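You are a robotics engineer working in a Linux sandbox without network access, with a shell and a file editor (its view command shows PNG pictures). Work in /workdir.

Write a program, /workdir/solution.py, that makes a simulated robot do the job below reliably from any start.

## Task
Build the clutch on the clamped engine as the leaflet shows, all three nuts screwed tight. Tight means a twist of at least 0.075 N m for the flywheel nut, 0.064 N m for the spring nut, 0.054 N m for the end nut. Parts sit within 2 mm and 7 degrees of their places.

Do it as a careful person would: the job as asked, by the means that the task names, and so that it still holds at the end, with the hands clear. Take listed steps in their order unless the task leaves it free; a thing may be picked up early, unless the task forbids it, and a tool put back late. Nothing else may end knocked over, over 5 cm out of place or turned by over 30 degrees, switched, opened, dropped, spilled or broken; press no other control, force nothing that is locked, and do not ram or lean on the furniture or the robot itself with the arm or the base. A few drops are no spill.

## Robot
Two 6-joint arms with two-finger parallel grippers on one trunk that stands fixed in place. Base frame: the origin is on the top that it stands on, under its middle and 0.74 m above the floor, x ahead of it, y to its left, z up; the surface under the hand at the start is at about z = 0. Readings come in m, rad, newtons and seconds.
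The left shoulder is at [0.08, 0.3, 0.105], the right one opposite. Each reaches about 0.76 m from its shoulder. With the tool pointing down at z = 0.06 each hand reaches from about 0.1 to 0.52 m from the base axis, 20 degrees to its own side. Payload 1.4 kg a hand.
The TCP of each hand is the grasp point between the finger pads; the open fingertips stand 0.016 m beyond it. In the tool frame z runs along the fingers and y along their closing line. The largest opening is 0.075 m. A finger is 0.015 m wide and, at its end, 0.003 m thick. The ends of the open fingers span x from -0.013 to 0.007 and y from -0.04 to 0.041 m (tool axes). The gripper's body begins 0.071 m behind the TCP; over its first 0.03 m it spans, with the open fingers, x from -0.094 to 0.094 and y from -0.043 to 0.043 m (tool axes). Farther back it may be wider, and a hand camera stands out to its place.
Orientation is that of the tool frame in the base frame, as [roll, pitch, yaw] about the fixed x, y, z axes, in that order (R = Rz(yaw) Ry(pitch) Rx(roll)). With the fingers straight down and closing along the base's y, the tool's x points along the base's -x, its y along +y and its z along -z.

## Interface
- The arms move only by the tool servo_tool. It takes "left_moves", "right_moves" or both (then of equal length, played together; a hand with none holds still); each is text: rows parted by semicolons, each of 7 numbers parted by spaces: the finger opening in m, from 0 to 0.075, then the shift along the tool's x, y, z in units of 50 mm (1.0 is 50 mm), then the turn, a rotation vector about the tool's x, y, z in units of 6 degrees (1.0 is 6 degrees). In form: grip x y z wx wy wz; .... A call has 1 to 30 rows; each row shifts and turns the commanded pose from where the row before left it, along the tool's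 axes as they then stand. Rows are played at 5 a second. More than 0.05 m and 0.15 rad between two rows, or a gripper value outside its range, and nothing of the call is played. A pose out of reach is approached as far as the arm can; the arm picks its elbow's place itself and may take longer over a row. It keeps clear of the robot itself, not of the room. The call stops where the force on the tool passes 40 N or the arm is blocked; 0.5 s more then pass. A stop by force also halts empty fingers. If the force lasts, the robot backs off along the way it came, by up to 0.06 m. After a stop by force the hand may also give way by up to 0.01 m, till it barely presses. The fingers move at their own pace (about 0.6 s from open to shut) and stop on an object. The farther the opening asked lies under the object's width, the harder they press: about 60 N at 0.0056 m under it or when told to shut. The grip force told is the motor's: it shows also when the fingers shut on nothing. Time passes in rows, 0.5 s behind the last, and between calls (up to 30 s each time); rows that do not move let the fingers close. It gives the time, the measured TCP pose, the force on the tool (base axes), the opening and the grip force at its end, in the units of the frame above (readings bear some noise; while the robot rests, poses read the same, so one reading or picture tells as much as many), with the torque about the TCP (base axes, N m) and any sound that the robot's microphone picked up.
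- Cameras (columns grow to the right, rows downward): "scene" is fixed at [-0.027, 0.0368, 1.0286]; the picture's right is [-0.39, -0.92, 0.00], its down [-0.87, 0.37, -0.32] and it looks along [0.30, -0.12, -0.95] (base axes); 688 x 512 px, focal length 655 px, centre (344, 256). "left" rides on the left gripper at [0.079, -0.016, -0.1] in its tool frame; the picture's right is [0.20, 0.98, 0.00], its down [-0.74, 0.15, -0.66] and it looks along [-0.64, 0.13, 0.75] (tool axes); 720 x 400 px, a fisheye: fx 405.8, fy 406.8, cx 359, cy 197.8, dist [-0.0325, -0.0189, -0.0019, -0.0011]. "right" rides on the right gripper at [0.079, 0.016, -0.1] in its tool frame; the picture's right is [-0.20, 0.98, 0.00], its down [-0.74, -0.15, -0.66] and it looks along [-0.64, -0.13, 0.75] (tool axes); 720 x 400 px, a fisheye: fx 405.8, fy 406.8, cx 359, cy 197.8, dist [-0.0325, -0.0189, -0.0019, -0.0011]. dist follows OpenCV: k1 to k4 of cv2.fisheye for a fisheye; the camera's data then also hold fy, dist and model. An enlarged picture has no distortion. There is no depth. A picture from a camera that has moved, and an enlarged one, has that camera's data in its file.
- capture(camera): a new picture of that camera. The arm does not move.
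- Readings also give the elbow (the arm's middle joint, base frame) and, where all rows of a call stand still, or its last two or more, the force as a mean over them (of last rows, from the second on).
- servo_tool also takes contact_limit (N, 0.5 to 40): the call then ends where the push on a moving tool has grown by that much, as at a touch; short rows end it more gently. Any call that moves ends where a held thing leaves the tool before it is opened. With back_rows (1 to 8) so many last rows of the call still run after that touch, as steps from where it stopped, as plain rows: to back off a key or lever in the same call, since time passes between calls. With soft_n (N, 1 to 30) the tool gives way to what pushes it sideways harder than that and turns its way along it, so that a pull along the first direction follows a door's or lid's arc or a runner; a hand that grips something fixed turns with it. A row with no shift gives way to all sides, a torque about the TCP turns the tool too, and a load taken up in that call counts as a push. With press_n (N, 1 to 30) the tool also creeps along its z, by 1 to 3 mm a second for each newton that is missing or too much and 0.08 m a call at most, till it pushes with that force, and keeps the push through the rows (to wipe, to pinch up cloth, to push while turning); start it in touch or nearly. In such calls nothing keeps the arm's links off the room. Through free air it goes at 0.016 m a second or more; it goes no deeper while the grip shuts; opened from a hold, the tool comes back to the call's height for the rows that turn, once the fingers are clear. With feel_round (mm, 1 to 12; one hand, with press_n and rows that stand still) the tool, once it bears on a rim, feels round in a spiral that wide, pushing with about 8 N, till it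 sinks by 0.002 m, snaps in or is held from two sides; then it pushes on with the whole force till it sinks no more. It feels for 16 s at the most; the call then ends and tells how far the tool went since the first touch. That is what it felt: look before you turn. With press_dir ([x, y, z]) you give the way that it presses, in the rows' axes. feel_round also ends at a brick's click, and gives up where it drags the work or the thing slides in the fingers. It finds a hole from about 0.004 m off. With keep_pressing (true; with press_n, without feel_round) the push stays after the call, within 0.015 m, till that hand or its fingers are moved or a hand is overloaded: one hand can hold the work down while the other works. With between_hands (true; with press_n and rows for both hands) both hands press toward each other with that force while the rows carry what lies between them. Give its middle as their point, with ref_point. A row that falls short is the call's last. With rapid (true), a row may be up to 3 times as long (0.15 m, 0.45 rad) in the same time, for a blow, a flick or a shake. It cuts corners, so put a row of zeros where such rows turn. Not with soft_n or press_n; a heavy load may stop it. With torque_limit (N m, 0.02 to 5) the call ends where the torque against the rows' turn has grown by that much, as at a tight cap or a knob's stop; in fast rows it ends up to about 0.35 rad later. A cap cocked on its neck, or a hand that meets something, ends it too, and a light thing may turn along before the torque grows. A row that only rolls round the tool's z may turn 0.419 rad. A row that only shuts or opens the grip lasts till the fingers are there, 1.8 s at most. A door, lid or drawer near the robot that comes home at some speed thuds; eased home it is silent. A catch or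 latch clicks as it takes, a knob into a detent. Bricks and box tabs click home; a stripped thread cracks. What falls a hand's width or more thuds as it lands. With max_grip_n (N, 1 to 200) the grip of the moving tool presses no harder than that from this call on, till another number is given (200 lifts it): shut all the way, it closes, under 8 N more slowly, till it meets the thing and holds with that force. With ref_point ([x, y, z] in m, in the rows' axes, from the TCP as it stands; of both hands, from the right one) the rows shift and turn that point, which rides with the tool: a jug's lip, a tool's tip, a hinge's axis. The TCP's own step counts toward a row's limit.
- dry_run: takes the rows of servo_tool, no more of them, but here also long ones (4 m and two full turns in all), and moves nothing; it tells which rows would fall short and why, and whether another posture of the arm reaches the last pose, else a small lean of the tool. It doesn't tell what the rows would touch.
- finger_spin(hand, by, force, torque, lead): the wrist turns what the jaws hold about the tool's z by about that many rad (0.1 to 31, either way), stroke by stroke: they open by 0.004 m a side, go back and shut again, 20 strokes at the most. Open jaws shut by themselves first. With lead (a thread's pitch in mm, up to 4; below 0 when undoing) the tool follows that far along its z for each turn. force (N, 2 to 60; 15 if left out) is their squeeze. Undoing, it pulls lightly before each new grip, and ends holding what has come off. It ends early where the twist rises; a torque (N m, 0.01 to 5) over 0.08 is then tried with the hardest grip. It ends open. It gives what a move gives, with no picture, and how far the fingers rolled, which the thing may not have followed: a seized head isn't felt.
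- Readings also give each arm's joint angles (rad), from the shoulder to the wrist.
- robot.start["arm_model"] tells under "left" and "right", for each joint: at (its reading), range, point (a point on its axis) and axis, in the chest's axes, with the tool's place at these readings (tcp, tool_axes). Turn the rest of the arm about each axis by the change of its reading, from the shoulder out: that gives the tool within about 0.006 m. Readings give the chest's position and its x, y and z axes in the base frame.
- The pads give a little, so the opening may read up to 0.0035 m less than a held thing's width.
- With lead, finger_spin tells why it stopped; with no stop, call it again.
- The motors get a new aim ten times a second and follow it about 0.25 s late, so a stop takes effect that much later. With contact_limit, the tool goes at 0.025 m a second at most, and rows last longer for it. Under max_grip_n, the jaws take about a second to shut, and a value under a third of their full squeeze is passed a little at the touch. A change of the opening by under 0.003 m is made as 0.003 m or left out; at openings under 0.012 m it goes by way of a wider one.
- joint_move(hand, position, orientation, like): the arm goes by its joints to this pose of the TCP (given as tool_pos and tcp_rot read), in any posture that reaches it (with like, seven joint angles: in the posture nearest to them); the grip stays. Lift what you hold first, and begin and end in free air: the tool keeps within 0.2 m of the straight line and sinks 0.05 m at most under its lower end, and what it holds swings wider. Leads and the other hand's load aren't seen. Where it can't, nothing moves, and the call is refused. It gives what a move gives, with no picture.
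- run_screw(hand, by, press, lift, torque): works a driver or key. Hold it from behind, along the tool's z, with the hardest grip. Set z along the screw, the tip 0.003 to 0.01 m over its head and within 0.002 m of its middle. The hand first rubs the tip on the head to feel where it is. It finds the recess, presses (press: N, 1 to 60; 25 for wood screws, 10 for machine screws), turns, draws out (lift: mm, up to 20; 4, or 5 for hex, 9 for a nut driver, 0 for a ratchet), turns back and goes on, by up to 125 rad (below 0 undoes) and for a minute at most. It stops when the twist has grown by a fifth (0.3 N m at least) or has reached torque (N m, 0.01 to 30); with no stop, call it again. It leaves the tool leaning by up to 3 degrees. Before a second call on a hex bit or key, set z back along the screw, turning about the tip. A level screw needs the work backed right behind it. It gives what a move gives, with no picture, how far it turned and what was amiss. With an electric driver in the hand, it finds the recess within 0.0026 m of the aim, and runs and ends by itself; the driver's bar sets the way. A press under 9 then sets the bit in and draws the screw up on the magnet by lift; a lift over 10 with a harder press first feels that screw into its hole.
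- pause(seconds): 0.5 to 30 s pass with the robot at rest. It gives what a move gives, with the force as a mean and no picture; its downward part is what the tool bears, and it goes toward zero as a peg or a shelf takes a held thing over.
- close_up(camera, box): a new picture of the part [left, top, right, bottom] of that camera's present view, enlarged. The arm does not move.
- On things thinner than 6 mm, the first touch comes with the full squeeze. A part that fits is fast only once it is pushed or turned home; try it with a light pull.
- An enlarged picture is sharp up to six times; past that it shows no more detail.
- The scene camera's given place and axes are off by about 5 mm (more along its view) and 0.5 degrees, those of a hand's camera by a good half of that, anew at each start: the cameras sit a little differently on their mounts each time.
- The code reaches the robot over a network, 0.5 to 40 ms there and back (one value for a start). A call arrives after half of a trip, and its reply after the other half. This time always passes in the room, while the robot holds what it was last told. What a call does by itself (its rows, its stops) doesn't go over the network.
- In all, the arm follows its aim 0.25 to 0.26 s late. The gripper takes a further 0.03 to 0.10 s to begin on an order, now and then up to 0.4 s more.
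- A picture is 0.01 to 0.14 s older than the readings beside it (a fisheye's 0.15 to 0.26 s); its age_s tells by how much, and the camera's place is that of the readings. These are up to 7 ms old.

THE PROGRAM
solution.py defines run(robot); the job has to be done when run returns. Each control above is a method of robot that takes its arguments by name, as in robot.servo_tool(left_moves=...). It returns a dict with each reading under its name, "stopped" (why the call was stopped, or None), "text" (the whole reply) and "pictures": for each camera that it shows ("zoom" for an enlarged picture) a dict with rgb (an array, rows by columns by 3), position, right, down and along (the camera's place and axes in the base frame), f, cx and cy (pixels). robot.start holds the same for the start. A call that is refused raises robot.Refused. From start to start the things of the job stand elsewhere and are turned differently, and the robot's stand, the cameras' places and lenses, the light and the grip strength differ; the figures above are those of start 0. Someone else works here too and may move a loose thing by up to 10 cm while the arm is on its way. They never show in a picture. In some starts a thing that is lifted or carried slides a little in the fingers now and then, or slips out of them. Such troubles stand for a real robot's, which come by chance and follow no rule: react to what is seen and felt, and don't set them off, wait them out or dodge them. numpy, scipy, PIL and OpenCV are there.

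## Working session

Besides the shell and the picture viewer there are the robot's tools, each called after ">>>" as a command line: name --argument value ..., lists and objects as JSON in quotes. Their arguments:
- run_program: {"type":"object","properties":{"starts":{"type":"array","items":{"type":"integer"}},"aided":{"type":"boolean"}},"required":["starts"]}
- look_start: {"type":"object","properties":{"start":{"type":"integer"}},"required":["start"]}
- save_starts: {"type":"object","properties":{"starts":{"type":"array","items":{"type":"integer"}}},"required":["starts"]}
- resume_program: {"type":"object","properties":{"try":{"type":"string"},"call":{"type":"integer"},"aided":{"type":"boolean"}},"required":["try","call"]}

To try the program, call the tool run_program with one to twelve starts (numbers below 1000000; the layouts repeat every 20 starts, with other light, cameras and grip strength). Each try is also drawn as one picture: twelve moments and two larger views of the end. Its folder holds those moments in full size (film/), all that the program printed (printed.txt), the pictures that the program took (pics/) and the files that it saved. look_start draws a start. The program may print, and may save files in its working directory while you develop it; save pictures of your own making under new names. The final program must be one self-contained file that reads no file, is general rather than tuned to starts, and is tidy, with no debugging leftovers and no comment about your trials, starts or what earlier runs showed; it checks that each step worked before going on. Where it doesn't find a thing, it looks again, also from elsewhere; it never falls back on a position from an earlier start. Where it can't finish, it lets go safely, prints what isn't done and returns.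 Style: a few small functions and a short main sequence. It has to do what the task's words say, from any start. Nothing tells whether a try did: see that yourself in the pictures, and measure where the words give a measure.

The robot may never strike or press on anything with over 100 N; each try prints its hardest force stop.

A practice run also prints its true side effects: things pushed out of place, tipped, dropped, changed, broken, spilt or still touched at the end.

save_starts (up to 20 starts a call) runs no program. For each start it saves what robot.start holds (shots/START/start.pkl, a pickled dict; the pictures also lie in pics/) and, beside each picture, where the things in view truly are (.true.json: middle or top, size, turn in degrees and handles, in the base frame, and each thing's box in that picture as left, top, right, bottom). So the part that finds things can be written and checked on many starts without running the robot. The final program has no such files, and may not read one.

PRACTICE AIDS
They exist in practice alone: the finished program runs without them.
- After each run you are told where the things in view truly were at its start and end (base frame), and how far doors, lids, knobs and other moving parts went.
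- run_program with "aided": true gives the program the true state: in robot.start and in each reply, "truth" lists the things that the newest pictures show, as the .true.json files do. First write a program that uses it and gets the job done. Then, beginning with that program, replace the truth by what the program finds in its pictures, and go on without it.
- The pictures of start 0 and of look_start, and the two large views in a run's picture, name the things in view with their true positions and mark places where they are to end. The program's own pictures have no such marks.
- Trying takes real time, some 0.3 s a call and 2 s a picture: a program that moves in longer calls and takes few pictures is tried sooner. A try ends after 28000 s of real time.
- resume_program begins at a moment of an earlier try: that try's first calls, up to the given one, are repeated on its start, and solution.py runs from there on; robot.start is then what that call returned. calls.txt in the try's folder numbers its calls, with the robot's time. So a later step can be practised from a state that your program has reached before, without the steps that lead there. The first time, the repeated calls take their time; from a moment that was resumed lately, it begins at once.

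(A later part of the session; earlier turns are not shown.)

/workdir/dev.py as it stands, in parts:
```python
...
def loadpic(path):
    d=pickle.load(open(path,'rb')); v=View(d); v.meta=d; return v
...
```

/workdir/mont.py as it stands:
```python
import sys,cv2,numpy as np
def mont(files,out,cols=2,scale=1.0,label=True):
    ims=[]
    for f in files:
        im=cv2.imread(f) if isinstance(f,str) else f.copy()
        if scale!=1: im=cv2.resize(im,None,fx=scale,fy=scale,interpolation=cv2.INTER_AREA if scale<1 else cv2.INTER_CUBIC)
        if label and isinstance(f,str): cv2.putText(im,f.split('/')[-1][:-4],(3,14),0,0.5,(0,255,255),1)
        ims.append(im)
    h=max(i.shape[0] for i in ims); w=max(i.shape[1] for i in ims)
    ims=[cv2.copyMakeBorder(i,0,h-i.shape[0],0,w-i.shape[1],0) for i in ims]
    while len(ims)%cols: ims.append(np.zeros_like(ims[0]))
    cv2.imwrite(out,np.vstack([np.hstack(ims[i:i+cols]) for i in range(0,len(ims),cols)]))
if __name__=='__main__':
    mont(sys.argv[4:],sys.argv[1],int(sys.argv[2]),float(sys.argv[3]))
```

```bash
cd /workdir && ls && wc -l src/*.py exp/*.py dev.py && cat src/geo.py src/view.py
```

```text
arm0.py
cam.py
dev.py
exp
kin.py
mont.py
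pics
py
runs
shots
solution.py
src
start0
v
  180 src/arm.py
   76 src/geo.py
  123 src/kin.py
   51 src/shapes.py
  226 src/view.py
   48 exp/base.py
   27 exp/base2.py
   42 exp/cal_engine.py
   23 exp/cal_engine2.py
   36 exp/e1.py
   22 exp/e2.py
   22 exp/e3.py
   20 exp/e4.py
   23 exp/e5.py
   25 exp/fit_arm.py
   18 exp/fit_poses.py
   14 exp/grid.py
   11 exp/top.py
   64 dev.py
 1051 total
import cv2
import numpy as np
from scipy.spatial.transform import Rotation

MM = 1e-3
DEG = np.pi / 180
EX, EY, EZ = np.eye(3)


# ---------------------------------------------------------------- rigid motions

def turn(vector):
    return cv2.Rodrigues(np.asarray(vector, float))[0]


def turn_vector(R):
    return Rotation.from_matrix(R).as_rotvec()


def pose(position=(0, 0, 0), R=None):
    T = np.eye(4)
    T[:3, 3] = position
    if R is not None:
        T[:3, :3] = R
    return T


def inverse(T):
    return pose(-T[:3, :3].T @ T[:3, 3], T[:3, :3].T)


def apply(T, points):
    return np.asarray(points, float) @ T[:3, :3].T + T[:3, 3]


def twist(v):
    """The small motion with shift v[:3] and rotation vector v[3:]."""
    return pose(v[:3], turn(v[3:]))


def untwist(T):
    return np.r_[T[:3, 3], turn_vector(T[:3, :3])]


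def unit(v):
    v = np.asarray(v, float)
    return v / np.maximum(np.linalg.norm(v, axis=-1, keepdims=True), 1e-12)


def orthonormal(M):
    U, _, V = np.linalg.svd(np.asarray(M, float))
    return U @ V


def turn_onto(a, b):
    """The shortest rotation that takes direction a to direction b."""
    axis = np.cross(a, b)
    return turn(unit(axis) * np.arctan2(np.linalg.norm(axis), np.dot(a, b)))


def wrap(angle, period=2 * np.pi):
    return (angle + period / 2) % period - period / 2


def heading(T):
    return np.arctan2(T[1, 0], T[0, 0])


def angle_between(a, b):
    return np.arctan2(np.linalg.norm(np.cross(a, b)), np.dot(a, b))


def upright(position, yaw=0.0):
    return pose(position, turn(EZ * yaw))


# ---------------------------------------------------------------- pictures and edge fitting

class View:
    """A picture with its lens; `pose` places the camera in the room."""

    def __init__(self, picture):
        self.rgb = picture['rgb']
        axes = np.array([picture['right'], picture['down'], picture['along']], float)
        self.pose = pose(picture['position'], orthonormal(axes.T))
        self.focal = np.array([picture['f'], picture.get('fy', picture['f'])])
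        self.centre = np.array([picture['cx'], picture['cy']])
        self.dist = picture['dist'] if picture.get('model') == 'fisheye' else None
        self.size = np.array(self.rgb.shape[1::-1])
        self.hidden = None
        self._tones = {}

    def _bend(self, angle):
        return 1 + np.polyval(np.r_[self.dist[::-1], 0], angle ** 2)

    def pixels(self, X):
        """Pixels of points given in the camera's frame."""
        if self.dist is None:
            return X[..., :2] / np.maximum(X[..., 2:], 1e-3) * self.focal + self.centre
        angle = np.minimum(np.arctan2(np.linalg.norm(X[..., :2], axis=-1, keepdims=True), X[..., 2:]), 1.4)
        return unit(X[..., :2]) * angle * self._bend(angle) * self.focal + self.centre

    def project(self, points):
        return self.pixels(apply(inverse(self.pose), points))

    def rays(self, pixels):
        m = (np.asarray(pixels, float) - self.centre) / self.focal
        if self.dist is None:
            local = unit(np.concatenate([m, np.ones_like(m[..., :1])], -1))
        else:
            bent = angle = np.linalg.norm(m, axis=-1, keepdims=True)
            for _ in range(6):
                angle = bent / self._bend(angle)
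            local = np.concatenate([unit(m) * np.sin(angle), np.cos(angle)], -1)
        return local @ self.pose[:3, :3].T

    def at_height(self, pixels, z):
        rays = self.rays(pixels)
        return self.pose[:3, 3] + rays * (z - self.pose[2, 3]) / np.minimum(rays[..., 2:], -1e-3)

    def shows(self, pixels, margin=2):
        inside = np.all((pixels >= margin) & (pixels < self.size - 1 - margin), -1)
        if self.hidden is not None:
            at = np.clip(pixels, 0, self.size - 1).astype(int)
            inside &= ~self.hidden[at[..., 1], at[..., 0]]
        return inside

    def tones(self, blur=0.8):
        """Log colours, in which an edge is as strong in shadow as in light."""
        if blur not in self._tones:
            smooth = cv2.GaussianBlur(self.rgb.astype(np.float32), (0, 0), blur)
            self._tones[blur] = np.log(smooth + 25)
        return self._tones[blur]


def sample(image, pixels):
    flat = np.asarray(pixels, np.float32).reshape(-1, 2)
    rows = -(-len(flat) // 4096)
    grid = np.resize(flat, (rows * 4096, 2)).reshape(rows, 4096, 2) if rows > 1 else flat[None]
    values = cv2.remap(image, grid, None, cv2.INTER_LINEAR, borderMode=cv2.BORDER_REPLICATE)
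    return values.reshape((-1,) + image.shape[2:])[:len(flat)].reshape(np.shape(pixels)[:-1] + image.shape[2:])


class Shape:
    """The edges and the solid body of a rigid thing, built from sizes in millimetres."""

    def __init__(self, spacing=1.0):
        self.spacing = spacing
        self.lines, self.walls, self.solids = [], [], []

    def _count(self, length):
        return max(3, int(length / self.spacing))

    def line(self, a, b, frame=np.eye(4)):
        a, b = np.array(a, float), np.array(b, float)
        n = self._count(np.linalg.norm(b - a))
        points = a + (np.arange(n)[:, None] + 0.5) / n * (b - a)
        self.lines.append((apply(frame, points * MM), np.tile(frame[:3, :3] @ unit(b - a), (n, 1))))

    def rim(self, radius, z, frame=np.eye(4)):
        n = max(12, self._count(2 * np.pi * radius))
        a = (np.arange(n) + 0.5) * 2 * np.pi / n
        points = np.c_[radius * np.cos(a), radius * np.sin(a), np.full(n, z)]
        tangents = np.c_[-np.sin(a), np.cos(a), np.zeros(n)]
        self.lines.append((apply(frame, points * MM), tangents @ frame[:3, :3].T))

    def polygon(self, corners, z, frame=np.eye(4), trim=0.0):
        for a, b in zip(corners, np.roll(corners, -1, 0)):
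            cut = unit(np.subtract(b, a)) * trim
            self.line([*(a + cut), z], [*(b - cut), z], frame)

    def wall(self, r0, z0, r1, z1, frame=np.eye(4)):
        """The outline of a cylinder or cone, which depends on the eye."""
        n = self._count(abs(z1 - z0))
        s = (np.arange(n) + 0.5) / n
        self.walls.append((frame, (r0 + s * (r1 - r0)) * MM, (z0 + s * (z1 - z0)) * MM, (r1 - r0) / (z1 - z0)))

    def round_solid(self, r0, z0, r1, z1, bore=0.0, frame=np.eye(4)):
        def inside(points):
            x, y, z = np.moveaxis(apply(inverse(frame), points), -1, 0) / MM
            r = np.hypot(x, y)
            return (z > z0 + 0.1) & (z < z1 - 0.1) & (r < r0 + (r1 - r0) * (z - z0) / (z1 - z0) - 0.1) & (r >= bore)
        self.solids.append(inside)

    def box_solid(self, low, high):
        low, high = (np.array(low) + 0.1) * MM, (np.array(high) - 0.1) * MM
        self.solids.append(lambda points: np.all((points > low) & (points < high), -1))

    def drum(self, r0, z0, r1, z1, bore=0.0, frame=np.eye(4), rims=(True, True)):
        for shown, radius, z in zip(rims, (r0, r1), (z0, z1)):
            if shown:
                self.rim(radius, z, frame)
        self.wall(r0, z0, r1, z1, frame)
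        self.round_solid(r0, z0, r1, z1, bore, frame)

    def edges(self, eye):
        """Edge points and their directions for an eye, all in the thing's own frame."""
        found = list(self.lines)
        for frame, r, z, slope in self.walls:
            e = apply(inverse(frame), eye)
            spread = np.arccos(np.clip((r[0] + slope * (e[2] - z[0])) / max(np.hypot(*e[:2]), 1e-6), -1, 1))
            for a in np.arctan2(e[1], e[0]) + np.array([-spread, spread]):
                along = frame[:3, :3] @ unit([slope * np.cos(a), slope * np.sin(a), 1])
                found.append((apply(frame, np.c_[r * np.cos(a), r * np.sin(a), z]), np.tile(along, (len(r), 1))))
        return np.concatenate([f[0] for f in found]), np.concatenate([f[1] for f in found])

    def hides(self, points, eye):
        steps = np.r_[0.4, 0.8, np.arange(1.5, 20, 1.2), np.arange(20, 110, 3.0)] * MM
        along = points[:, None] + unit(eye - points)[:, None] * steps[:, None]
        hidden = np.zeros(len(points), bool)
        for inside in self.solids:
            hidden |= inside(along).any(1)
        return hidden


def visible_edges(view, shape, T, covers=()):
    """The edges of a shape at pose T that the view shows; covers are (shape, pose) pairs in the way."""
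    eye = apply(inverse(T), view.pose[:3, 3])
    points, tangents = shape.edges(eye)
    keep = np.flatnonzero(view.shows(view.project(apply(T, points))))
    keep = keep[~shape.hides(points[keep], eye)]
    for cover, U in covers:
        keep = keep[~cover.hides(apply(inverse(U) @ T, points[keep]), apply(inverse(U), view.pose[:3, 3]))]
    return points[keep], tangents[keep], keep


def edge_normals(view, T, points, tangents):
    pixels = view.project(apply(T, points))
    along = unit(view.project(apply(T, points + tangents * 1e-5)) - pixels)
    return pixels, along[:, ::-1] * [1, -1]


def edge_peaks(view, pixels, normals, reach, most=3):
    """Offsets along the normals, and strengths, of the strongest colour steps within reach."""
    offsets = np.arange(-reach - 2, reach + 3)
    line = pixels[:, None] + normals[:, None] * offsets[:, None]
    aside = (normals[:, ::-1] * [-1, 1])[:, None]
    profile = sum(sample(view.tones(), line + aside * s) for s in (-2, -1, 0, 1, 2)) / 5
    step = np.linalg.norm(profile[:, 2:] - profile[:, :-2], axis=-1)
    before, here, after = step[:, :-2], step[:, 1:-1], step[:, 2:]
    peak = np.where((here > before) & (here >= after), here, 0)
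    exact = offsets[2:-2] + (before - after) / np.minimum(2 * (before - 2 * here + after), -1e-6)
    best = np.argsort(-peak, 1)[:, :most]
    strength = np.take_along_axis(peak, best, 1)
    return np.where(strength > 0, np.take_along_axis(exact, best, 1), 0), np.clip((strength - 0.04) / 0.25, 0, 1)


def best_shift(view, pixels, normals, reach):
    """The picture shift that lays the edge points best on colour steps of their direction."""
    stride = max(1, int(reach / 14))
    tones = view.tones(0.9 * stride)
    gx, gy = (cv2.Sobel(tones, cv2.CV_32F, *d) * (stride / 4) for d in ((1, 0), (0, 1)))
    tensor = np.dstack([(gx * gx).sum(2), (gx * gy).sum(2), (gy * gy).sum(2)])
    pick = slice(None, None, max(1, len(pixels) // 250))
    nx, ny = normals[pick].T
    steps = np.arange(-(reach // stride), reach // stride + 1) * stride
    shifts = np.stack(np.meshgrid(steps, steps), -1).reshape(-1, 2)
    xx, xy, yy = np.moveaxis(sample(tensor, pixels[pick] + shifts[:, None]), -1, 0)
    across = xx * nx * nx + 2 * xy * nx * ny + yy * ny * ny
    score = (np.maximum(across - 3 * (xx + yy - across), 0) / (xx + yy + 0.015)).mean(1)
    return shifts[np.argmax(score)]


def fit_pose(view, shape, guess, doubt, search=0, covers=(), reach=8, pivot=np.eye(4)):
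    """Refine the pose of a shape on its edges in a picture.

    `doubt` holds the standard errors of the guess, as shifts and turns of the pivot frame.
    Returns the pose and the share of the visible edges that the picture confirms.
    """
    doubt = np.asarray(doubt, float)
    state = np.zeros(6)

    def placed(s):
        return guess @ pivot @ twist(s * doubt) @ inverse(pivot)

    def slopes(points, pixels):
        return np.stack([(view.project(apply(placed(state + 1e-3 * d), points)) - pixels) / 1e-3 for d in np.eye(6)], -1)

    for stage, width in enumerate((reach, max(3, reach // 2), 3)):
        points, tangents, _ = visible_edges(view, shape, placed(state), covers)
        if len(points) < 12:
            return guess, 0.0
        pixels, normals = edge_normals(view, placed(state), points, tangents)
        if search and stage == 0:
            J = slopes(points, pixels).mean(0)
            state = J.T @ np.linalg.solve(J @ J.T + np.eye(2), best_shift(view, pixels, normals, int(search)))
            points, tangents, _ = visible_edges(view, shape, placed(state), covers)
            if len(points) < 12:
                return guess, 0.0
            pixels, normals = edge_normals(view, placed(state), points, tangents)
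        offsets, strength = edge_peaks(view, pixels, normals, width)
        J = np.einsum('ni,nij->nj', normals, slopes(points, pixels))
        change = np.zeros(6)
        for sigma in np.geomspace(width / 1.7, max(0.7, width / 5), 8):
            weight = strength * np.exp(-0.5 * ((offsets - (J @ change)[:, None]) / sigma) ** 2)
            weight /= (weight.sum(1, keepdims=True) + 0.15) * (2 * sigma) ** 2
            change = np.linalg.solve((J.T * weight.sum(1)) @ J + np.eye(6), J.T @ (weight * offsets).sum(1) - state)
        state = state + change
    close = np.abs(offsets - (J @ change)[:, None]) < 1.3
    return placed(state), float(np.minimum((strength * close).max(1) * 3, 1).mean())
```

```bash
cd /workdir && cat src/kin.py src/shapes.py
```

```text
# ---------------------------------------------------------------- the arm's geometry

JOINTS = [0, 1, 3, 4, 5, 6]
DOWN = np.diag([-1.0, 1.0, -1.0])
FINGERTIP = 16 * MM
FINGER_BACK = ([-70, -46, -40, -34, 9, 16], [-94, -94, -65, -55, -13, -6])
FINGER_THICKNESS = ([-70, -55, -13, 16], [23, 23, 7, 3])


class Chain:
    """The six joints of one arm."""

    def __init__(self, model, chest):
        self.rest = np.array(model['at'])[JOINTS]
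        self.limits = np.array(model['range'])[JOINTS]
        self.points = np.array(model['point'])[JOINTS] + chest
        self.axes = unit(np.array(model['axis'])[JOINTS])
        self.tool = pose(np.add(model['tcp'], chest), orthonormal(np.array(model['tool_axes']).T))
        self.cross = np.array([np.cross(np.eye(3), axis) for axis in self.axes])

    def links(self, q):
        """How each link has moved from the rest posture."""
        angle = (np.asarray(q) - self.rest)[..., None, None]
        R = np.eye(3) + np.sin(angle) * self.cross + (1 - np.cos(angle)) * (self.cross @ self.cross)
        T = np.zeros(R.shape[:-2] + (4, 4))
        T[..., :3, :3] = R
        T[..., :3, 3] = self.points - (R @ self.points[..., None])[..., 0]
        T[..., 3, 3] = 1
        for i in range(1, 6):
            T[..., i, :, :] = T[..., i - 1, :, :] @ T[..., i, :, :]
        return T

    def forward(self, q):
        return self.links(q)[..., 5, :, :] @ self.tool

    def joints(self, q):
        """Places and directions of the joint axes, and the tool's pose."""
        L = self.links(q)
        places = (L[..., :3, :3] @ self.points[..., None])[..., 0] + L[..., :3, 3]
        return places, (L[..., :3, :3] @ self.axes[..., None])[..., 0], L[..., 5, :, :] @ self.tool

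    def solve(self, T, seed=None):
        """Joint angles for a tool pose, which may lie outside the limits; None if out of reach."""
        if seed is None:
            out = T[:3, 3] - 0.15 * T[:3, 2] - self.points[0]
            base, side = np.arctan2(out[1], out[0]), self.axes[0, 2]
            roll = side * wrap(base - np.arctan2(-T[1, 0] + T[0, 1] * -1, T[1, 1] - T[0, 0]))
            seed = np.r_[side * base, self.rest[1:5], np.clip(roll, -2.5, 2.5)]
        q = np.array(seed, float)
        for _ in range(30):
            places, axes, at = self.joints(q)
            error = np.r_[T[:3, 3] - at[:3, 3], 0.2 * cv2.Rodrigues(T[:3, :3] @ at[:3, :3].T)[0][:, 0]]
            if np.linalg.norm(error) < 1e-5:
                return q
            J = np.r_[np.cross(axes, at[:3, 3] - places).T, 0.2 * axes.T]
            step = np.linalg.solve(J.T @ J + 1e-5 * np.eye(6), J.T @ error)
            q += step * min(1, 0.5 / np.abs(step).max())
        return None

    def slack(self, q):
        """How far a posture is from the nearest joint limit or from a stretched elbow."""
        if q is None:
            return -1.0
        return min((q - self.limits[:, 0]).min(), (self.limits[:, 1] - q).min(), q[2] - 0.35)

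    def loads(self, q):
        """Gravity's torque on each joint, from rough link masses."""
        places, axes, T = self.joints(q)
        centres = [(places[1] + places[2]) / 2, (places[2] + places[3]) / 2, places[4], apply(T, [-0.044, 0, -0.1])]
        torque = np.zeros(6)
        for centre, mass, link in zip(centres, (1.5, 1.0, 0.7, 1.0), (1, 2, 3, 5)):
            torque[:link + 1] += (np.cross(centre - places, -9.81 * mass * EZ) * axes).sum(1)[:link + 1]
        return torque

    def balls(self, q, hand):
        """Centres and radii of balls that cover the arm and the given balls of its hand."""
        places, axes, T = self.joints(np.atleast_2d(q))
        elbow, wrist = places[:, 2], places[:, 3]
        arm = [elbow, elbow + 0.035 * unit(elbow - wrist), (elbow + wrist) / 2, wrist, places[:, 4] - 0.025 * axes[:, 4] * self.axes[0, 2]]
        centres = np.einsum('nij,kj->nki', T[:, :3, :3], hand[:, :3]) + T[:, None, :3, 3]
        return np.concatenate([np.stack(arm, 1), centres], 1), np.r_[0.06, 0.055, 0.04, 0.04, 0.045, hand[:, 3]]


def hand_balls(opening):
    """Rows of x, y, z and radius, in the tool's frame, that cover the fingers, gripper and camera."""
    balls = [(86, 17, -109, 19), (50, 10, -114, 10), (15, 5, -119, 10), (-44, 0, -105, 32), (-44, 0, -140, 32),
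             (-44, 0, -175, 32), (-83, 0, -100, 18)]
    balls += [(x, y, -74, 14) for x in (-82, -56, -30, -4) for y in (-32, -11, 11, 32)]
    for z in (14.5, 11, 7, 2, -4, -11, -19, -28, -38, -50, -62):
        back, radius = np.interp(z, *FINGER_BACK), np.interp(z, *FINGER_THICKNESS) / 2
        for x in np.linspace(back + radius, 7 - radius, int((7 - back) / (2 * radius + 1.5)) + 1):
            balls += [(x, side * (opening / MM / 2 + radius), z, radius) for side in (-1, 1)]
    return np.array(balls) * MM


def block(T, low, high):
    """An obstacle: the box from low to high, in millimetres, in frame T."""
    low, high = np.array(low) * MM, np.array(high) * MM
    return 'block', inverse(T @ pose((low + high) / 2)), (high - low) / 2


def column(T, radius, z0, z1):
    """An obstacle: a cylinder about the z axis of frame T, in millimetres."""
    return 'column', inverse(T @ pose(EZ * (z0 + z1) / 2 * MM)), np.array([radius, (z1 - z0) / 2]) * MM


def clearance(obstacles, centres, radii):
    """The smallest gap between the balls (last axis but one of centres) and the obstacles."""
    gap = np.full(centres.shape[:-1], np.inf)
    for kind, into, half in obstacles:
        local = np.abs(apply(into, centres))
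        if kind == 'column':
            local = np.stack([np.hypot(local[..., 0], local[..., 1]), local[..., 2]], -1)
        beyond = local - half
        gap = np.minimum(gap, np.linalg.norm(np.maximum(beyond, 0), axis=-1) + np.minimum(beyond.max(-1), 0))
    return (gap - radii).min(-1)


def leaning_hand(position, yaw, lean=0.0):
    """A hand pose with the camera looking along yaw and the fingers leaning that way from straight down."""
    return pose(position, turn(EZ * yaw) @ turn(-EY * lean) @ DOWN)


# ---------------------------------------------------------------- the things of the job (sizes in millimetres)

NOSE, TIP = 83.3, 144.9


def rectangle(x0, x1, y0, y1):
    return np.array([[x0, y0], [x1, y0], [x1, y1], [x0, y1]], float)


def engine_shape(covered=NOSE):
    """The engine about its shaft, with the cylinder toward x; parts hide the shaft up to `covered`."""
    s = Shape(2.0)
    s.polygon(rectangle(-39.6, 61.5, -57.6, 57.6), 8, trim=6)
    s.box_solid([-40, -58, 0], [62, 58, 8])
    for side in (-1, 1):
        for x in (-29.5, 52.5):
            s.rim(3.56, 8, pose([x * MM, side * 48 * MM, 0]))
        post = rectangle(-15.8, -2.2, side * 15.1, side * 29.5)
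        s.polygon(post, 58, trim=1)
        for x, y in post:
            s.line([x, y, 11], [x, y, 57])
        s.box_solid([*post.min(0), 8], [*post.max(0), 58])
    cylinder = pose(EZ * 37.3 * MM, turn(EY * np.pi / 2))
    s.drum(14.5, 19, 14.5, 55.8, rims=(False, True))
    s.round_solid(14, 0, 17, 41, frame=cylinder)
    s.round_solid(23.8, 40.8, 23.8, 72, frame=cylinder)
    s.rim(23.8, 72, cylinder)
    s.rim(23.8, 40.8, cylinder)
    s.box_solid([8, -16, 59], [28, 16, 74])
    s.spacing = 1.0
    s.drum(12, 55.8, 10.4, NOSE, rims=(False, True))
    s.rim(8.35, NOSE)
    if covered < TIP - 4:
        s.drum(2.5, max(covered + 1, 94), 2.5, TIP - 1.5, rims=(False, False))
    s.rim(1.66, TIP)
    return s


class Fingers:
    """The body of the gripper at some opening, as a cover that hides edges."""

    def __init__(self, opening):
        self.half = opening / MM / 2

    def hides(self, points, eye):
        along = (points[:, None] + (eye - points)[:, None] * np.linspace(0.003, 0.9, 110)[:, None] ** 1.5) / MM
        x, y, z = along[..., 0], np.abs(along[..., 1]) - self.half, along[..., 2]
        finger = (z < 17) & (y > -0.4) & (y < np.interp(z, *FINGER_THICKNESS) + 1) & (x > np.interp(z, *FINGER_BACK) - 1)
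        return ((x < 8.5) & (finger | (z < -56) & (y < 25))).any(1)
```

```bash
cd /workdir && cat src/arm.py exp/base2.py exp/e5.py dev.py mont.py exp/grid.py
```

```text
# ---------------------------------------------------------------- moving and looking

class Trouble(Exception):
    """A step did not work."""


class Arm:
    """An arm whose poses are given in the room: it learns how its readings differ from the truth."""

    # joint offsets, joint give per N m, shift and tilt of the foot, shift and turn of the tool
    USUAL = np.r_[np.zeros(6), 7e-4, 5e-4, 8e-3, 8e-3, 0, 0, 2 * MM, -0.35 * DEG, -0.6 * DEG, np.zeros(6)]
    SPREAD = np.r_[np.array([1, 0.7, 1, 3, 1.5, 2.5]) * DEG, 7e-4, 1e-3, 3e-3, 6e-3, 10 * MM, 10 * MM, 4 * MM,
                   0.35 * DEG, 0.35 * DEG, [1.5 * MM] * 3, [0.3 * DEG] * 3]

    def __init__(self, robot, side):
        self.robot, self.side = robot, side
        self.chain = Chain(robot.start['arm_model'][side], np.array(robot.start['chest position']))
        self.errors, self.covariance = self.USUAL.copy(), np.diag(self.SPREAD ** 2)
        self.correction = np.eye(4)
        self.take(robot.start)
        self.mount = inverse(self.reading) @ View(robot.start['pictures'][side]).pose
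        self.lens = View(robot.start['pictures'][side])
        self.command, self.opening = self.reading, self.width
        self.load = np.zeros((0, 4))

    def take(self, reply):
        angles = Rotation.from_euler('xyz', reply[self.side + '_tcp_rot'])
        self.reading = pose(reply[self.side + '_tool_pos'], angles.as_matrix())
        joints = np.array(reply[self.side + '_joint angles'])[JOINTS]
        solved = self.chain.solve(self.reading, joints)
        self.q = joints if solved is None else solved
        self.width = reply[self.side + '_grip_width']
        self.force = np.array(reply.get(self.side + '_mean force', reply[self.side + '_wrist_force']))
        self.reply = reply
        return reply

    def _parts(self, q, errors):
        give = np.r_[0, errors[6:10], 0] * self.chain.loads(q)
        return twist(np.r_[errors[10:15], 0]), errors[:6] + give, twist(errors[15:])

    def modelled(self, q, errors=None):
        foot, bend, tool = self._parts(q, self.errors if errors is None else errors)
        return foot @ self.chain.forward(q + bend) @ tool

    @property
    def pose(self):
        return self.correction @ self.modelled(self.q)

    def posture(self, T, seed=None):
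        """The joint readings at which the hand truly has pose T, or None."""
        foot, _, tool = self._parts(self.q, self.errors)
        q = self.chain.solve(inverse(self.correction @ foot) @ T @ inverse(tool), seed)
        return None if q is None else q - self._parts(q, self.errors)[1]

    def learn(self, seen):
        """Update the error model with a hand pose that was measured against the engine."""
        at = self.modelled(self.q)
        steps = np.diag(self.SPREAD * 1e-3)
        J = np.array([untwist(inverse(at) @ self.modelled(self.q, self.errors + s)) / s.sum() for s in steps]).T
        noise = np.diag(np.r_[[0.7 * MM] * 3, [0.2 * DEG] * 3] ** 2)
        gain = self.covariance @ J.T @ np.linalg.inv(J @ self.covariance @ J.T + noise)
        self.errors = self.errors + gain @ untwist(inverse(at) @ seen)
        self.covariance = self.covariance - gain @ J @ self.covariance

    def doubt(self):
        """Standard errors of the hand's pose, in its own axes."""
        at = self.modelled(self.q)
        steps = np.diag(self.SPREAD * 1e-3)
        J = np.array([untwist(inverse(at) @ self.modelled(self.q, self.errors + s)) / s.sum() for s in steps]).T
        return np.sqrt(np.diag(J @ self.covariance @ J.T) + np.r_[[1 * MM] * 3, [0.3 * DEG] * 3] ** 2)

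    def play(self, commands, **options):
        """Send commanded poses as rows; returns why the arm stopped, or None."""
        for first in range(0, len(commands), 30):
            rows = []
            for T in commands[first:first + 30]:
                step = untwist(inverse(self.command) @ T) / np.r_[[0.05] * 3, [6 * DEG] * 3]
                rows.append(f'{self.opening:.4f} ' + ' '.join(f'{x:.6f}' for x in step))
                self.command = T
            reply = self.take(self.robot.servo_tool(**{self.side + '_moves': '; '.join(rows)}, **options))
            if reply['stopped'] or 'out of reach' in reply['text'] or 'press_n' in options:
                self.command = self.reading
                return reply['stopped'] or ('out of reach' if 'out of reach' in reply['text'] else None)
        return None

    def shift(self, command, step=15 * MM, swing=0.1, rest=0, **options):
        """Move the commanded pose along a straight line."""
        change = untwist(inverse(self.command) @ command)
        n = int(max(np.linalg.norm(change[:3]) / step, np.linalg.norm(change[3:]) / swing)) + 1
        return self.play([self.command @ twist(change * (i + 1) / n) for i in range(n)] + [command] * rest, **options)

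    def glide(self, T, **options):
        """Move the hand along a straight line to pose T in the room."""
        q = self.posture(T, self.q)
        if self.chain.slack(q) < -0.02:
            raise Trouble('a pose is out of reach')
        return self.shift(self.chain.forward(q), **options)

    def grip(self, opening, **options):
        self.opening = float(np.clip(opening, 0, 0.075))
        self.play([self.command] * 3, **options)

    def gaps(self, postures, obstacles, opening=None, load=None):
        """The arm's clearance from the obstacles and from itself in each posture."""
        postures = np.atleast_2d(postures)
        foot, bend, _ = self._parts(postures[len(postures) // 2], self.errors)
        opening = max(self.opening, self.width) if opening is None else opening
        centres, radii = self.chain.balls(postures + bend, np.r_[hand_balls(opening), self.load if load is None else load])
        places = self.chain.joints(postures + bend)[0]
        own = places[:, 1, None] + (places[:, 2] - places[:, 1])[:, None] * np.linspace(0, 0.8, 8)[:, None]
        own = np.concatenate([own, places[:, :1], places[:, :1] - 0.03 * EZ], 1)
        apart = np.linalg.norm(centres[:, 5:, None] - own[:, None], axis=-1).min(2) - radii[5:] - 0.042
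        return np.minimum(clearance(obstacles, apply(self.correction @ foot, centres), radii), apart.min(1))

    def route(self, goal, obstacles, margin):
        """Postures that lead clear of everything from here to the goal, or None."""
        start = self.q
        low, high = self.chain.limits.T + [[0.04], [-0.04]]
        end_gaps = self.gaps([start, goal], obstacles) - 0.5 * MM

        def clear(stops):
            path = np.concatenate([np.linspace(a, b, int(np.abs(b - a).sum() / 0.04) + 2) for a, b in zip(stops, stops[1:])])
            spots = self.chain.forward(path)[:, :3, 3]
            away = np.linalg.norm(spots[:, None] - spots[[0, -1]], axis=-1)
            return np.all(self.gaps(path, obstacles) >= np.minimum(margin, (end_gaps + 0.1 * away).min(1)))

        def raised(q, height):
            T = self.chain.forward(q)
            top = self.chain.solve(pose(EZ * min(height, 0.03)) @ T, q)
            top = q if self.chain.slack(top) < 0.02 else top
            return [top, np.clip(top + np.array([0, -1, -3, 1.5, 0, 0]) * max(height - 0.03, 0), low, high)]

        heights = (0, 0.03, 0.07, 0.12, 0.17)
        for up, down in sorted(((a, b) for a in heights for b in heights), key=sum):
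            stops = [start, *raised(start, up), *raised(goal, down)[::-1], goal]
            if clear(stops):
                return stops
        chance = np.random.default_rng(0)
        for _ in range(200):
            up, down = chance.uniform(0, 0.12, 2)
            via = np.clip((start + goal) / 2 + chance.normal([0, -0.1, -0.3, 0, 0, 0], [0.3, 0.25, 0.3, 0.3, 0.2, 0.6]), low, high)
            stops = [start, *raised(start, up), via, *raised(goal, down)[::-1], goal]
            if clear(stops):
                return stops
        return None

    def travel(self, T, obstacles, margin=15 * MM):
        """Take the hand to pose T round the obstacles."""
        for _ in range(3):
            goal = self.posture(T)
            stops = self.route(goal, obstacles, margin) if self.chain.slack(goal) >= 0 else None
            if stops is None:
                raise Trouble('there is no free way to a pose')
            stops[0] = self.chain.solve(self.command, self.q)
            path = [q for a, b in zip(stops, stops[1:]) if np.abs(b - a).max() > 1e-4
                    for q in np.linspace(a, b, int(np.abs(b - a) @ [1.5, 1.3, 1.3, 1, 1, 0.9] / 0.125) + 2)[1:]]
            if self.play(list(self.chain.forward(np.array(path + [goal])))) is None:
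                return
        raise Trouble('the arm was stopped on its way')

    def look(self, points=None, margin=0.0):
        """A picture by the hand's camera, enlarged round the given points if there are any."""
        self.lens.pose = self.pose @ self.mount
        if points is None:
            view = View(self.robot.capture(camera=self.side)['pictures'][self.side])
        else:
            points = np.atleast_2d(points)
            pixels = self.lens.project(points)
            reach = margin / np.linalg.norm(points - self.lens.pose[:3, 3], axis=1).min() * self.lens.focal[0]
            half = np.clip(np.ptp(pixels, axis=0).max() / 2 + reach, 60, self.lens.size[1] / 2)
            middle = np.clip((pixels.min(0) + pixels.max(0)) / 2, half, self.lens.size - half)
            box = [int(x) for x in np.r_[middle - half, middle + half]]
            view = View(self.robot.close_up(camera=self.side, box=box)['pictures']['zoom'])
        view.pose = self.lens.pose
        return view

    def covers(self):
        return [(Fingers(self.width), self.pose)]


import pickle, time
np.set_printoptions(precision=2,suppress=True,linewidth=200)
LOG=open('log.txt','w')
def log(*a): print(*a,file=LOG,flush=True)
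NP=[0]
def keep(arm,v,**meta):
    NP[0]+=1
    d=dict(rgb=v.rgb,position=v.pose[:3,3],right=v.pose[:3,0],down=v.pose[:3,1],along=v.pose[:3,2],f=v.focal[0],fy=v.focal[1],cx=v.centre[0],cy=v.centre[1],hand=arm.pose,w=arm.width,q=arm.q,**meta)
    if v.dist is not None: d.update(dist=v.dist,model='fisheye')
    pickle.dump(d,open(f'pic{NP[0]:03d}.pkl','wb')); return v
def room(E):
    T=upright([*E,0]); I=np.eye(4)
    return [block(I,[-500,-900,-500],[900,900,28]),block(T,[-900,-900,-100],[900,-360,900]),column(T,15,0,85),column(T,4,0,146),block(T,[-17,-30,0],[72,30,78]),
            block(pose([E[0]+0.14,0,0],turn(EY*0.55)),[0,-900,-100],[500,900,500]),column(I,48,0,90),column(I,28,0,900)]
def calibrate_on_engine(A,E,obs):
    T=upright([*E,0]); sh=engine_shape(); az=np.arctan2(E[1]+0.3,E[0]-0.06)
    for yaw,lean,d,z in [(az,0.2,0.06,0.175),(az+1.2,0.0,0.07,0.15),(az-1.2,0.0,0.07,0.15),(az,0.45,0.07,0.14)]:
        H=leaning_hand([*(E-d*np.array([np.cos(yaw),np.sin(yaw)])),z],yaw,lean)
        try: A.travel(H,obs)
        except Trouble as e: log('skip',e); continue
        v=A.look(apply(T,[[0,0,0.145],[0.06,0.06,0],[-0.04,-0.06,0],[0.06,-0.06,0],[-0.04,0.06,0]]),0.01)
        dbt=A.doubt(); piv=inverse(T)@A.pose
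        U,q=fit_pose(v,sh,T,dbt,search=v.focal[0]*np.linalg.norm(dbt[:3])*2/0.25+8,pivot=piv,covers=A.covers(),reach=12)
        for _ in range(2): U,q=fit_pose(v,sh,U,dbt,pivot=piv,covers=A.covers())
        seen=T@inverse(U)@A.pose
        log('engine',q,untwist(inverse(A.pose)@seen)/np.r_[[MM]*3,[DEG]*3],dbt/np.r_[[MM]*3,[DEG]*3])
        if q>0.72: A.learn(seen)
def run(robot):
    A=Arm(robot,'right'); A.take(robot.pause(seconds=0.5)); A.command=A.reading
    t={x['name']:x for x in robot.start['truth']}
    E=np.array(t['long coil spring']['centre'][:2])-[0.377,0.288]+[0.2875,-0.0875]
    obs=room(E)+[column(upright([*t['two-speed clutch bell']['centre'][:2],0]),20,0,45)]
    calibrate_on_engine(A,E,obs)
    for name in ['brass collet','pressure plate','end nut','small pinion','two-speed clutch bell','clutch spring','flywheel nut','blue flywheel','yellow clutch shoe','spring nut','large pinion']:
        P=np.array(t[name]['centre']); az=np.arctan2(P[1]+0.3,P[0]-0.06); n=0
        for want in [(0,0.0),(0.9,0.25),(-0.9,0.45)]:
            best=None
            for dy in np.arange(-1.9,2,0.2):
                for lean in (0,0.12,0.25,0.35,0.45):
                    H=leaning_hand(P,az+dy,lean); c=(H@A.mount)[:3,3]-P
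                    H[:3,3]+=unit(c)*(0.045/unit(c)[2]+(0.02 if 'bell' in name else 0))
                    q=A.posture(H)
                    if A.chain.slack(q)<0.03: continue
                    cost=abs(dy-want[0])+3*abs(lean-want[1])
                    if (best is None or cost<best[0]) and A.gaps(q,obs)[0]>0.008: best=(cost,H)
            if best is None: continue
            try: A.travel(best[1],obs)
            except Trouble as e: log('skip',name,e); continue
            keep(A,A.look(P,0.025),name=name,truth=t[name]); log(NP[0],name)
        if name in('end nut','spring nut'): keep(A,A.look(P,0.12),name='tray',truth=t)
import pickle,glob,json,sys,time
for _f in ['geo','view','kin','shapes','arm']: exec(open(f'/workdir/src/{_f}.py').read())
np.set_printoptions(precision=2,suppress=True,linewidth=200)
from mont import mont
from scipy.optimize import least_squares
def loadpic(path):
    d=pickle.load(open(path,'rb')); v=View(d); v.meta=d; return v
def overlay(view,items,scale=1,covers=(),im=None):
    if im is None:
        im=view.rgb[:,:,::-1].copy()
        if scale!=1: im=cv2.resize(im,None,fx=scale,fy=scale,interpolation=cv2.INTER_CUBIC)
    for k,(shape,T) in enumerate(items):
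        P,t,_=visible_edges(view,shape,T,covers)
        for u in view.project(apply(T,P)):
            u=(u+0.5)*scale-0.5
            cv2.circle(im,tuple(int(round(x*16)) for x in u),14,[(0,0,255),(0,255,255),(255,0,255),(0,255,0)][k%4],-1,cv2.LINE_AA,4)
    return im
def calibrate(make,par,free,obs,doubt,iters=4,reach=(8,5,3,3),sig=3.0,covers=lambda i:()):
    """obs: list of [views, T]; views share T. Fit shape parameters and poses."""
    par=dict(par); par0=dict(par)
    for it in range(iters):
        Shape._n=[]; Shape._i=None
        shape=make(**par); counts=list(Shape._n)
        M=[]
        for i,(views,T) in enumerate(obs):
            for v in views:
                P,t,keep=visible_edges(v,shape,T,covers(i))
                if len(P)<5: continue
                uv,n=edge_normals(v,T,P,t); off,st=edge_peaks(v,uv,n,reach[it])
                sc=st*np.exp(-0.5*(off/(reach[it]*0.6))**2); b=sc.argmax(1); a=np.arange(len(b)); ok=sc[a,b]>0.1
                M.append((i,v,keep[ok],(uv+n*off[a,b][:,None])[ok],n[ok],np.sqrt(st[a,b][ok])))
        def res(x):
            p=dict(par); p.update(zip(free,x[:len(free)]))
            Shape._n=counts; Shape._i=0
            sh=make(**p); Shape._i=None
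            out=[(x[:len(free)]-[par0[k] for k in free])/sig,x[len(free):]*0.3]
            for i,v,keep,uv,n,w in M:
                T=obs[i][1]@twist(x[len(free)+6*i:][:6]*doubt)
                P=sh.edges(apply(inverse(T),v.pose[:3,3]))[0][keep]
                out.append(((v.project(apply(T,P))-uv)*n).sum(1)*w)
            return np.concatenate(out)
        r=least_squares(res,np.r_[[par[k] for k in free],np.zeros(6*len(obs))],loss='cauchy',f_scale=max(0.5,reach[it]/5),max_nfev=12,bounds=(np.r_[[par0[k]-sig for k in free],np.full(6*len(obs),-9.)],np.r_[[par0[k]+sig for k in free],np.full(6*len(obs),9.)]))
        par.update(zip(free,r.x[:len(free)]))
        for i in range(len(obs)): obs[i][1]=obs[i][1]@twist(r.x[len(free)+6*i:][:6]*doubt)
        print('median res',np.median(np.abs(r.fun)).round(3),len(r.fun))
    print(', '.join(f'{k}={par[k]:.2f}' for k in free))
    return par
Shape._n=[]; Shape._i=None
_cnt=Shape._count
def _count(self,length):
    if Shape._i is None:
        n=_cnt(self,length); Shape._n.append(n); return n
    Shape._i+=1; return Shape._n[Shape._i-1]
Shape._count=_count
def start(s): return pickle.load(open(f'/workdir/shots/{s}/start.pkl','rb'))
def truth(s):
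    d={}
    for c in ['scene','right','left']:
        for t in json.load(open(f'/workdir/shots/{s%20}/pics/000_{c}.true.json'))['things']: d[t['name']]=t
    return d
def engine_xy(s):
    t=truth(s)
    for n,p in {'long coil spring':[0.377,0.288],'short coil spring':[0.329,0.288],'spring cup':[0.377,0.388],'thin spring collar':[0.329,0.338]}.items():
        if n in t: return np.array(t[n]['centre'][:2])-p+[0.2875,-0.0875]
import sys,cv2,numpy as np
def mont(files,out,cols=2,scale=1.0,label=True):
    ims=[]
    for f in files:
        im=cv2.imread(f) if isinstance(f,str) else f.copy()
        if scale!=1: im=cv2.resize(im,None,fx=scale,fy=scale,interpolation=cv2.INTER_AREA if scale<1 else cv2.INTER_CUBIC)
        if label and isinstance(f,str): cv2.putText(im,f.split('/')[-1][:-4],(3,14),0,0.5,(0,255,255),1)
        ims.append(im)
    h=max(i.shape[0] for i in ims); w=max(i.shape[1] for i in ims)
    ims=[cv2.copyMakeBorder(i,0,h-i.shape[0],0,w-i.shape[1],0) for i in ims]
    while len(ims)%cols: ims.append(np.zeros_like(ims[0]))
    cv2.imwrite(out,np.vstack([np.hstack(ims[i:i+cols]) for i in range(0,len(ims),cols)]))
if __name__=='__main__':
    mont(sys.argv[4:],sys.argv[1],int(sys.argv[2]),float(sys.argv[3]))
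from dev import *
def ortho(v,T,ax,val,ur,vr,res,flip=False):
    """resample the picture onto a plane of frame T; ax = (u axis, v axis, fixed axis); mm"""
    us=np.arange(ur[0],ur[1],res); vs=np.arange(vr[0],vr[1],res)
    P=np.zeros((len(vs),len(us),3)); P[...,ax[0]]=us[None]; P[...,ax[1]]=vs[:,None]; P[...,ax[2]]=val
    uv=v.project(apply(T,P*MM)); im=sample(v.rgb,uv)[:,:,::-1].copy(); im[~v.shows(uv)]=0
    im=(255*(im/255.)**0.7).astype(np.uint8)
    st=10 if res<0.3 else 20
    if res<0.06: st=2
    for u in range(int(np.ceil(ur[0]/st))*st,int(ur[1]),st):
        i=int(round((u-ur[0])/res)); im[::4,i]=(0,255,255); cv2.putText(im,str(u),(i-10,10),0,0.35,(0,0,255),1)
    for w in range(int(np.ceil(vr[0]/st))*st,int(vr[1]),st):
        i=int(round((w-vr[0])/res)); im[i,::4]=(0,255,255); cv2.putText(im,str(w),(0,i),0,0.35,(0,0,255),1)
    return im
```

```bash
cd /workdir && cat > exp/showparts.py <<'EOF'
from dev import *
def crop(f,half=0.026,out=400):
    v=loadpic(f); t=v.meta['truth']
    if v.meta['name']=='tray': im=cv2.resize(v.rgb[:,:,::-1],(out,out),interpolation=cv2.INTER_AREA)
    else:
        im=cv2.resize(v.rgb[:,:,::-1],(out,out),interpolation=cv2.INTER_AREA)
    im=(255*(im/255.)**0.75).astype(np.uint8)
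    cv2.putText(im,f.split('/')[-1][3:6]+' '+v.meta['name'],(3,14),0,0.5,(0,255,255),1)
    return im
run=sys.argv[1]; ids=[int(x) for x in sys.argv[3:]]
mont([crop(f'runs/{run}/pic{i:03d}.pkl') for i in ids],sys.argv[2],4)
EOF
./py exp/showparts.py 009_start12 v/a.png 1 2 3 4 5 6 7 8 9 11 12 13; ./py exp/showparts.py 009_start12 v/b.png 14 15 16 17 18 19 20 21 22 23 24 27
```

```text
(no output)
```

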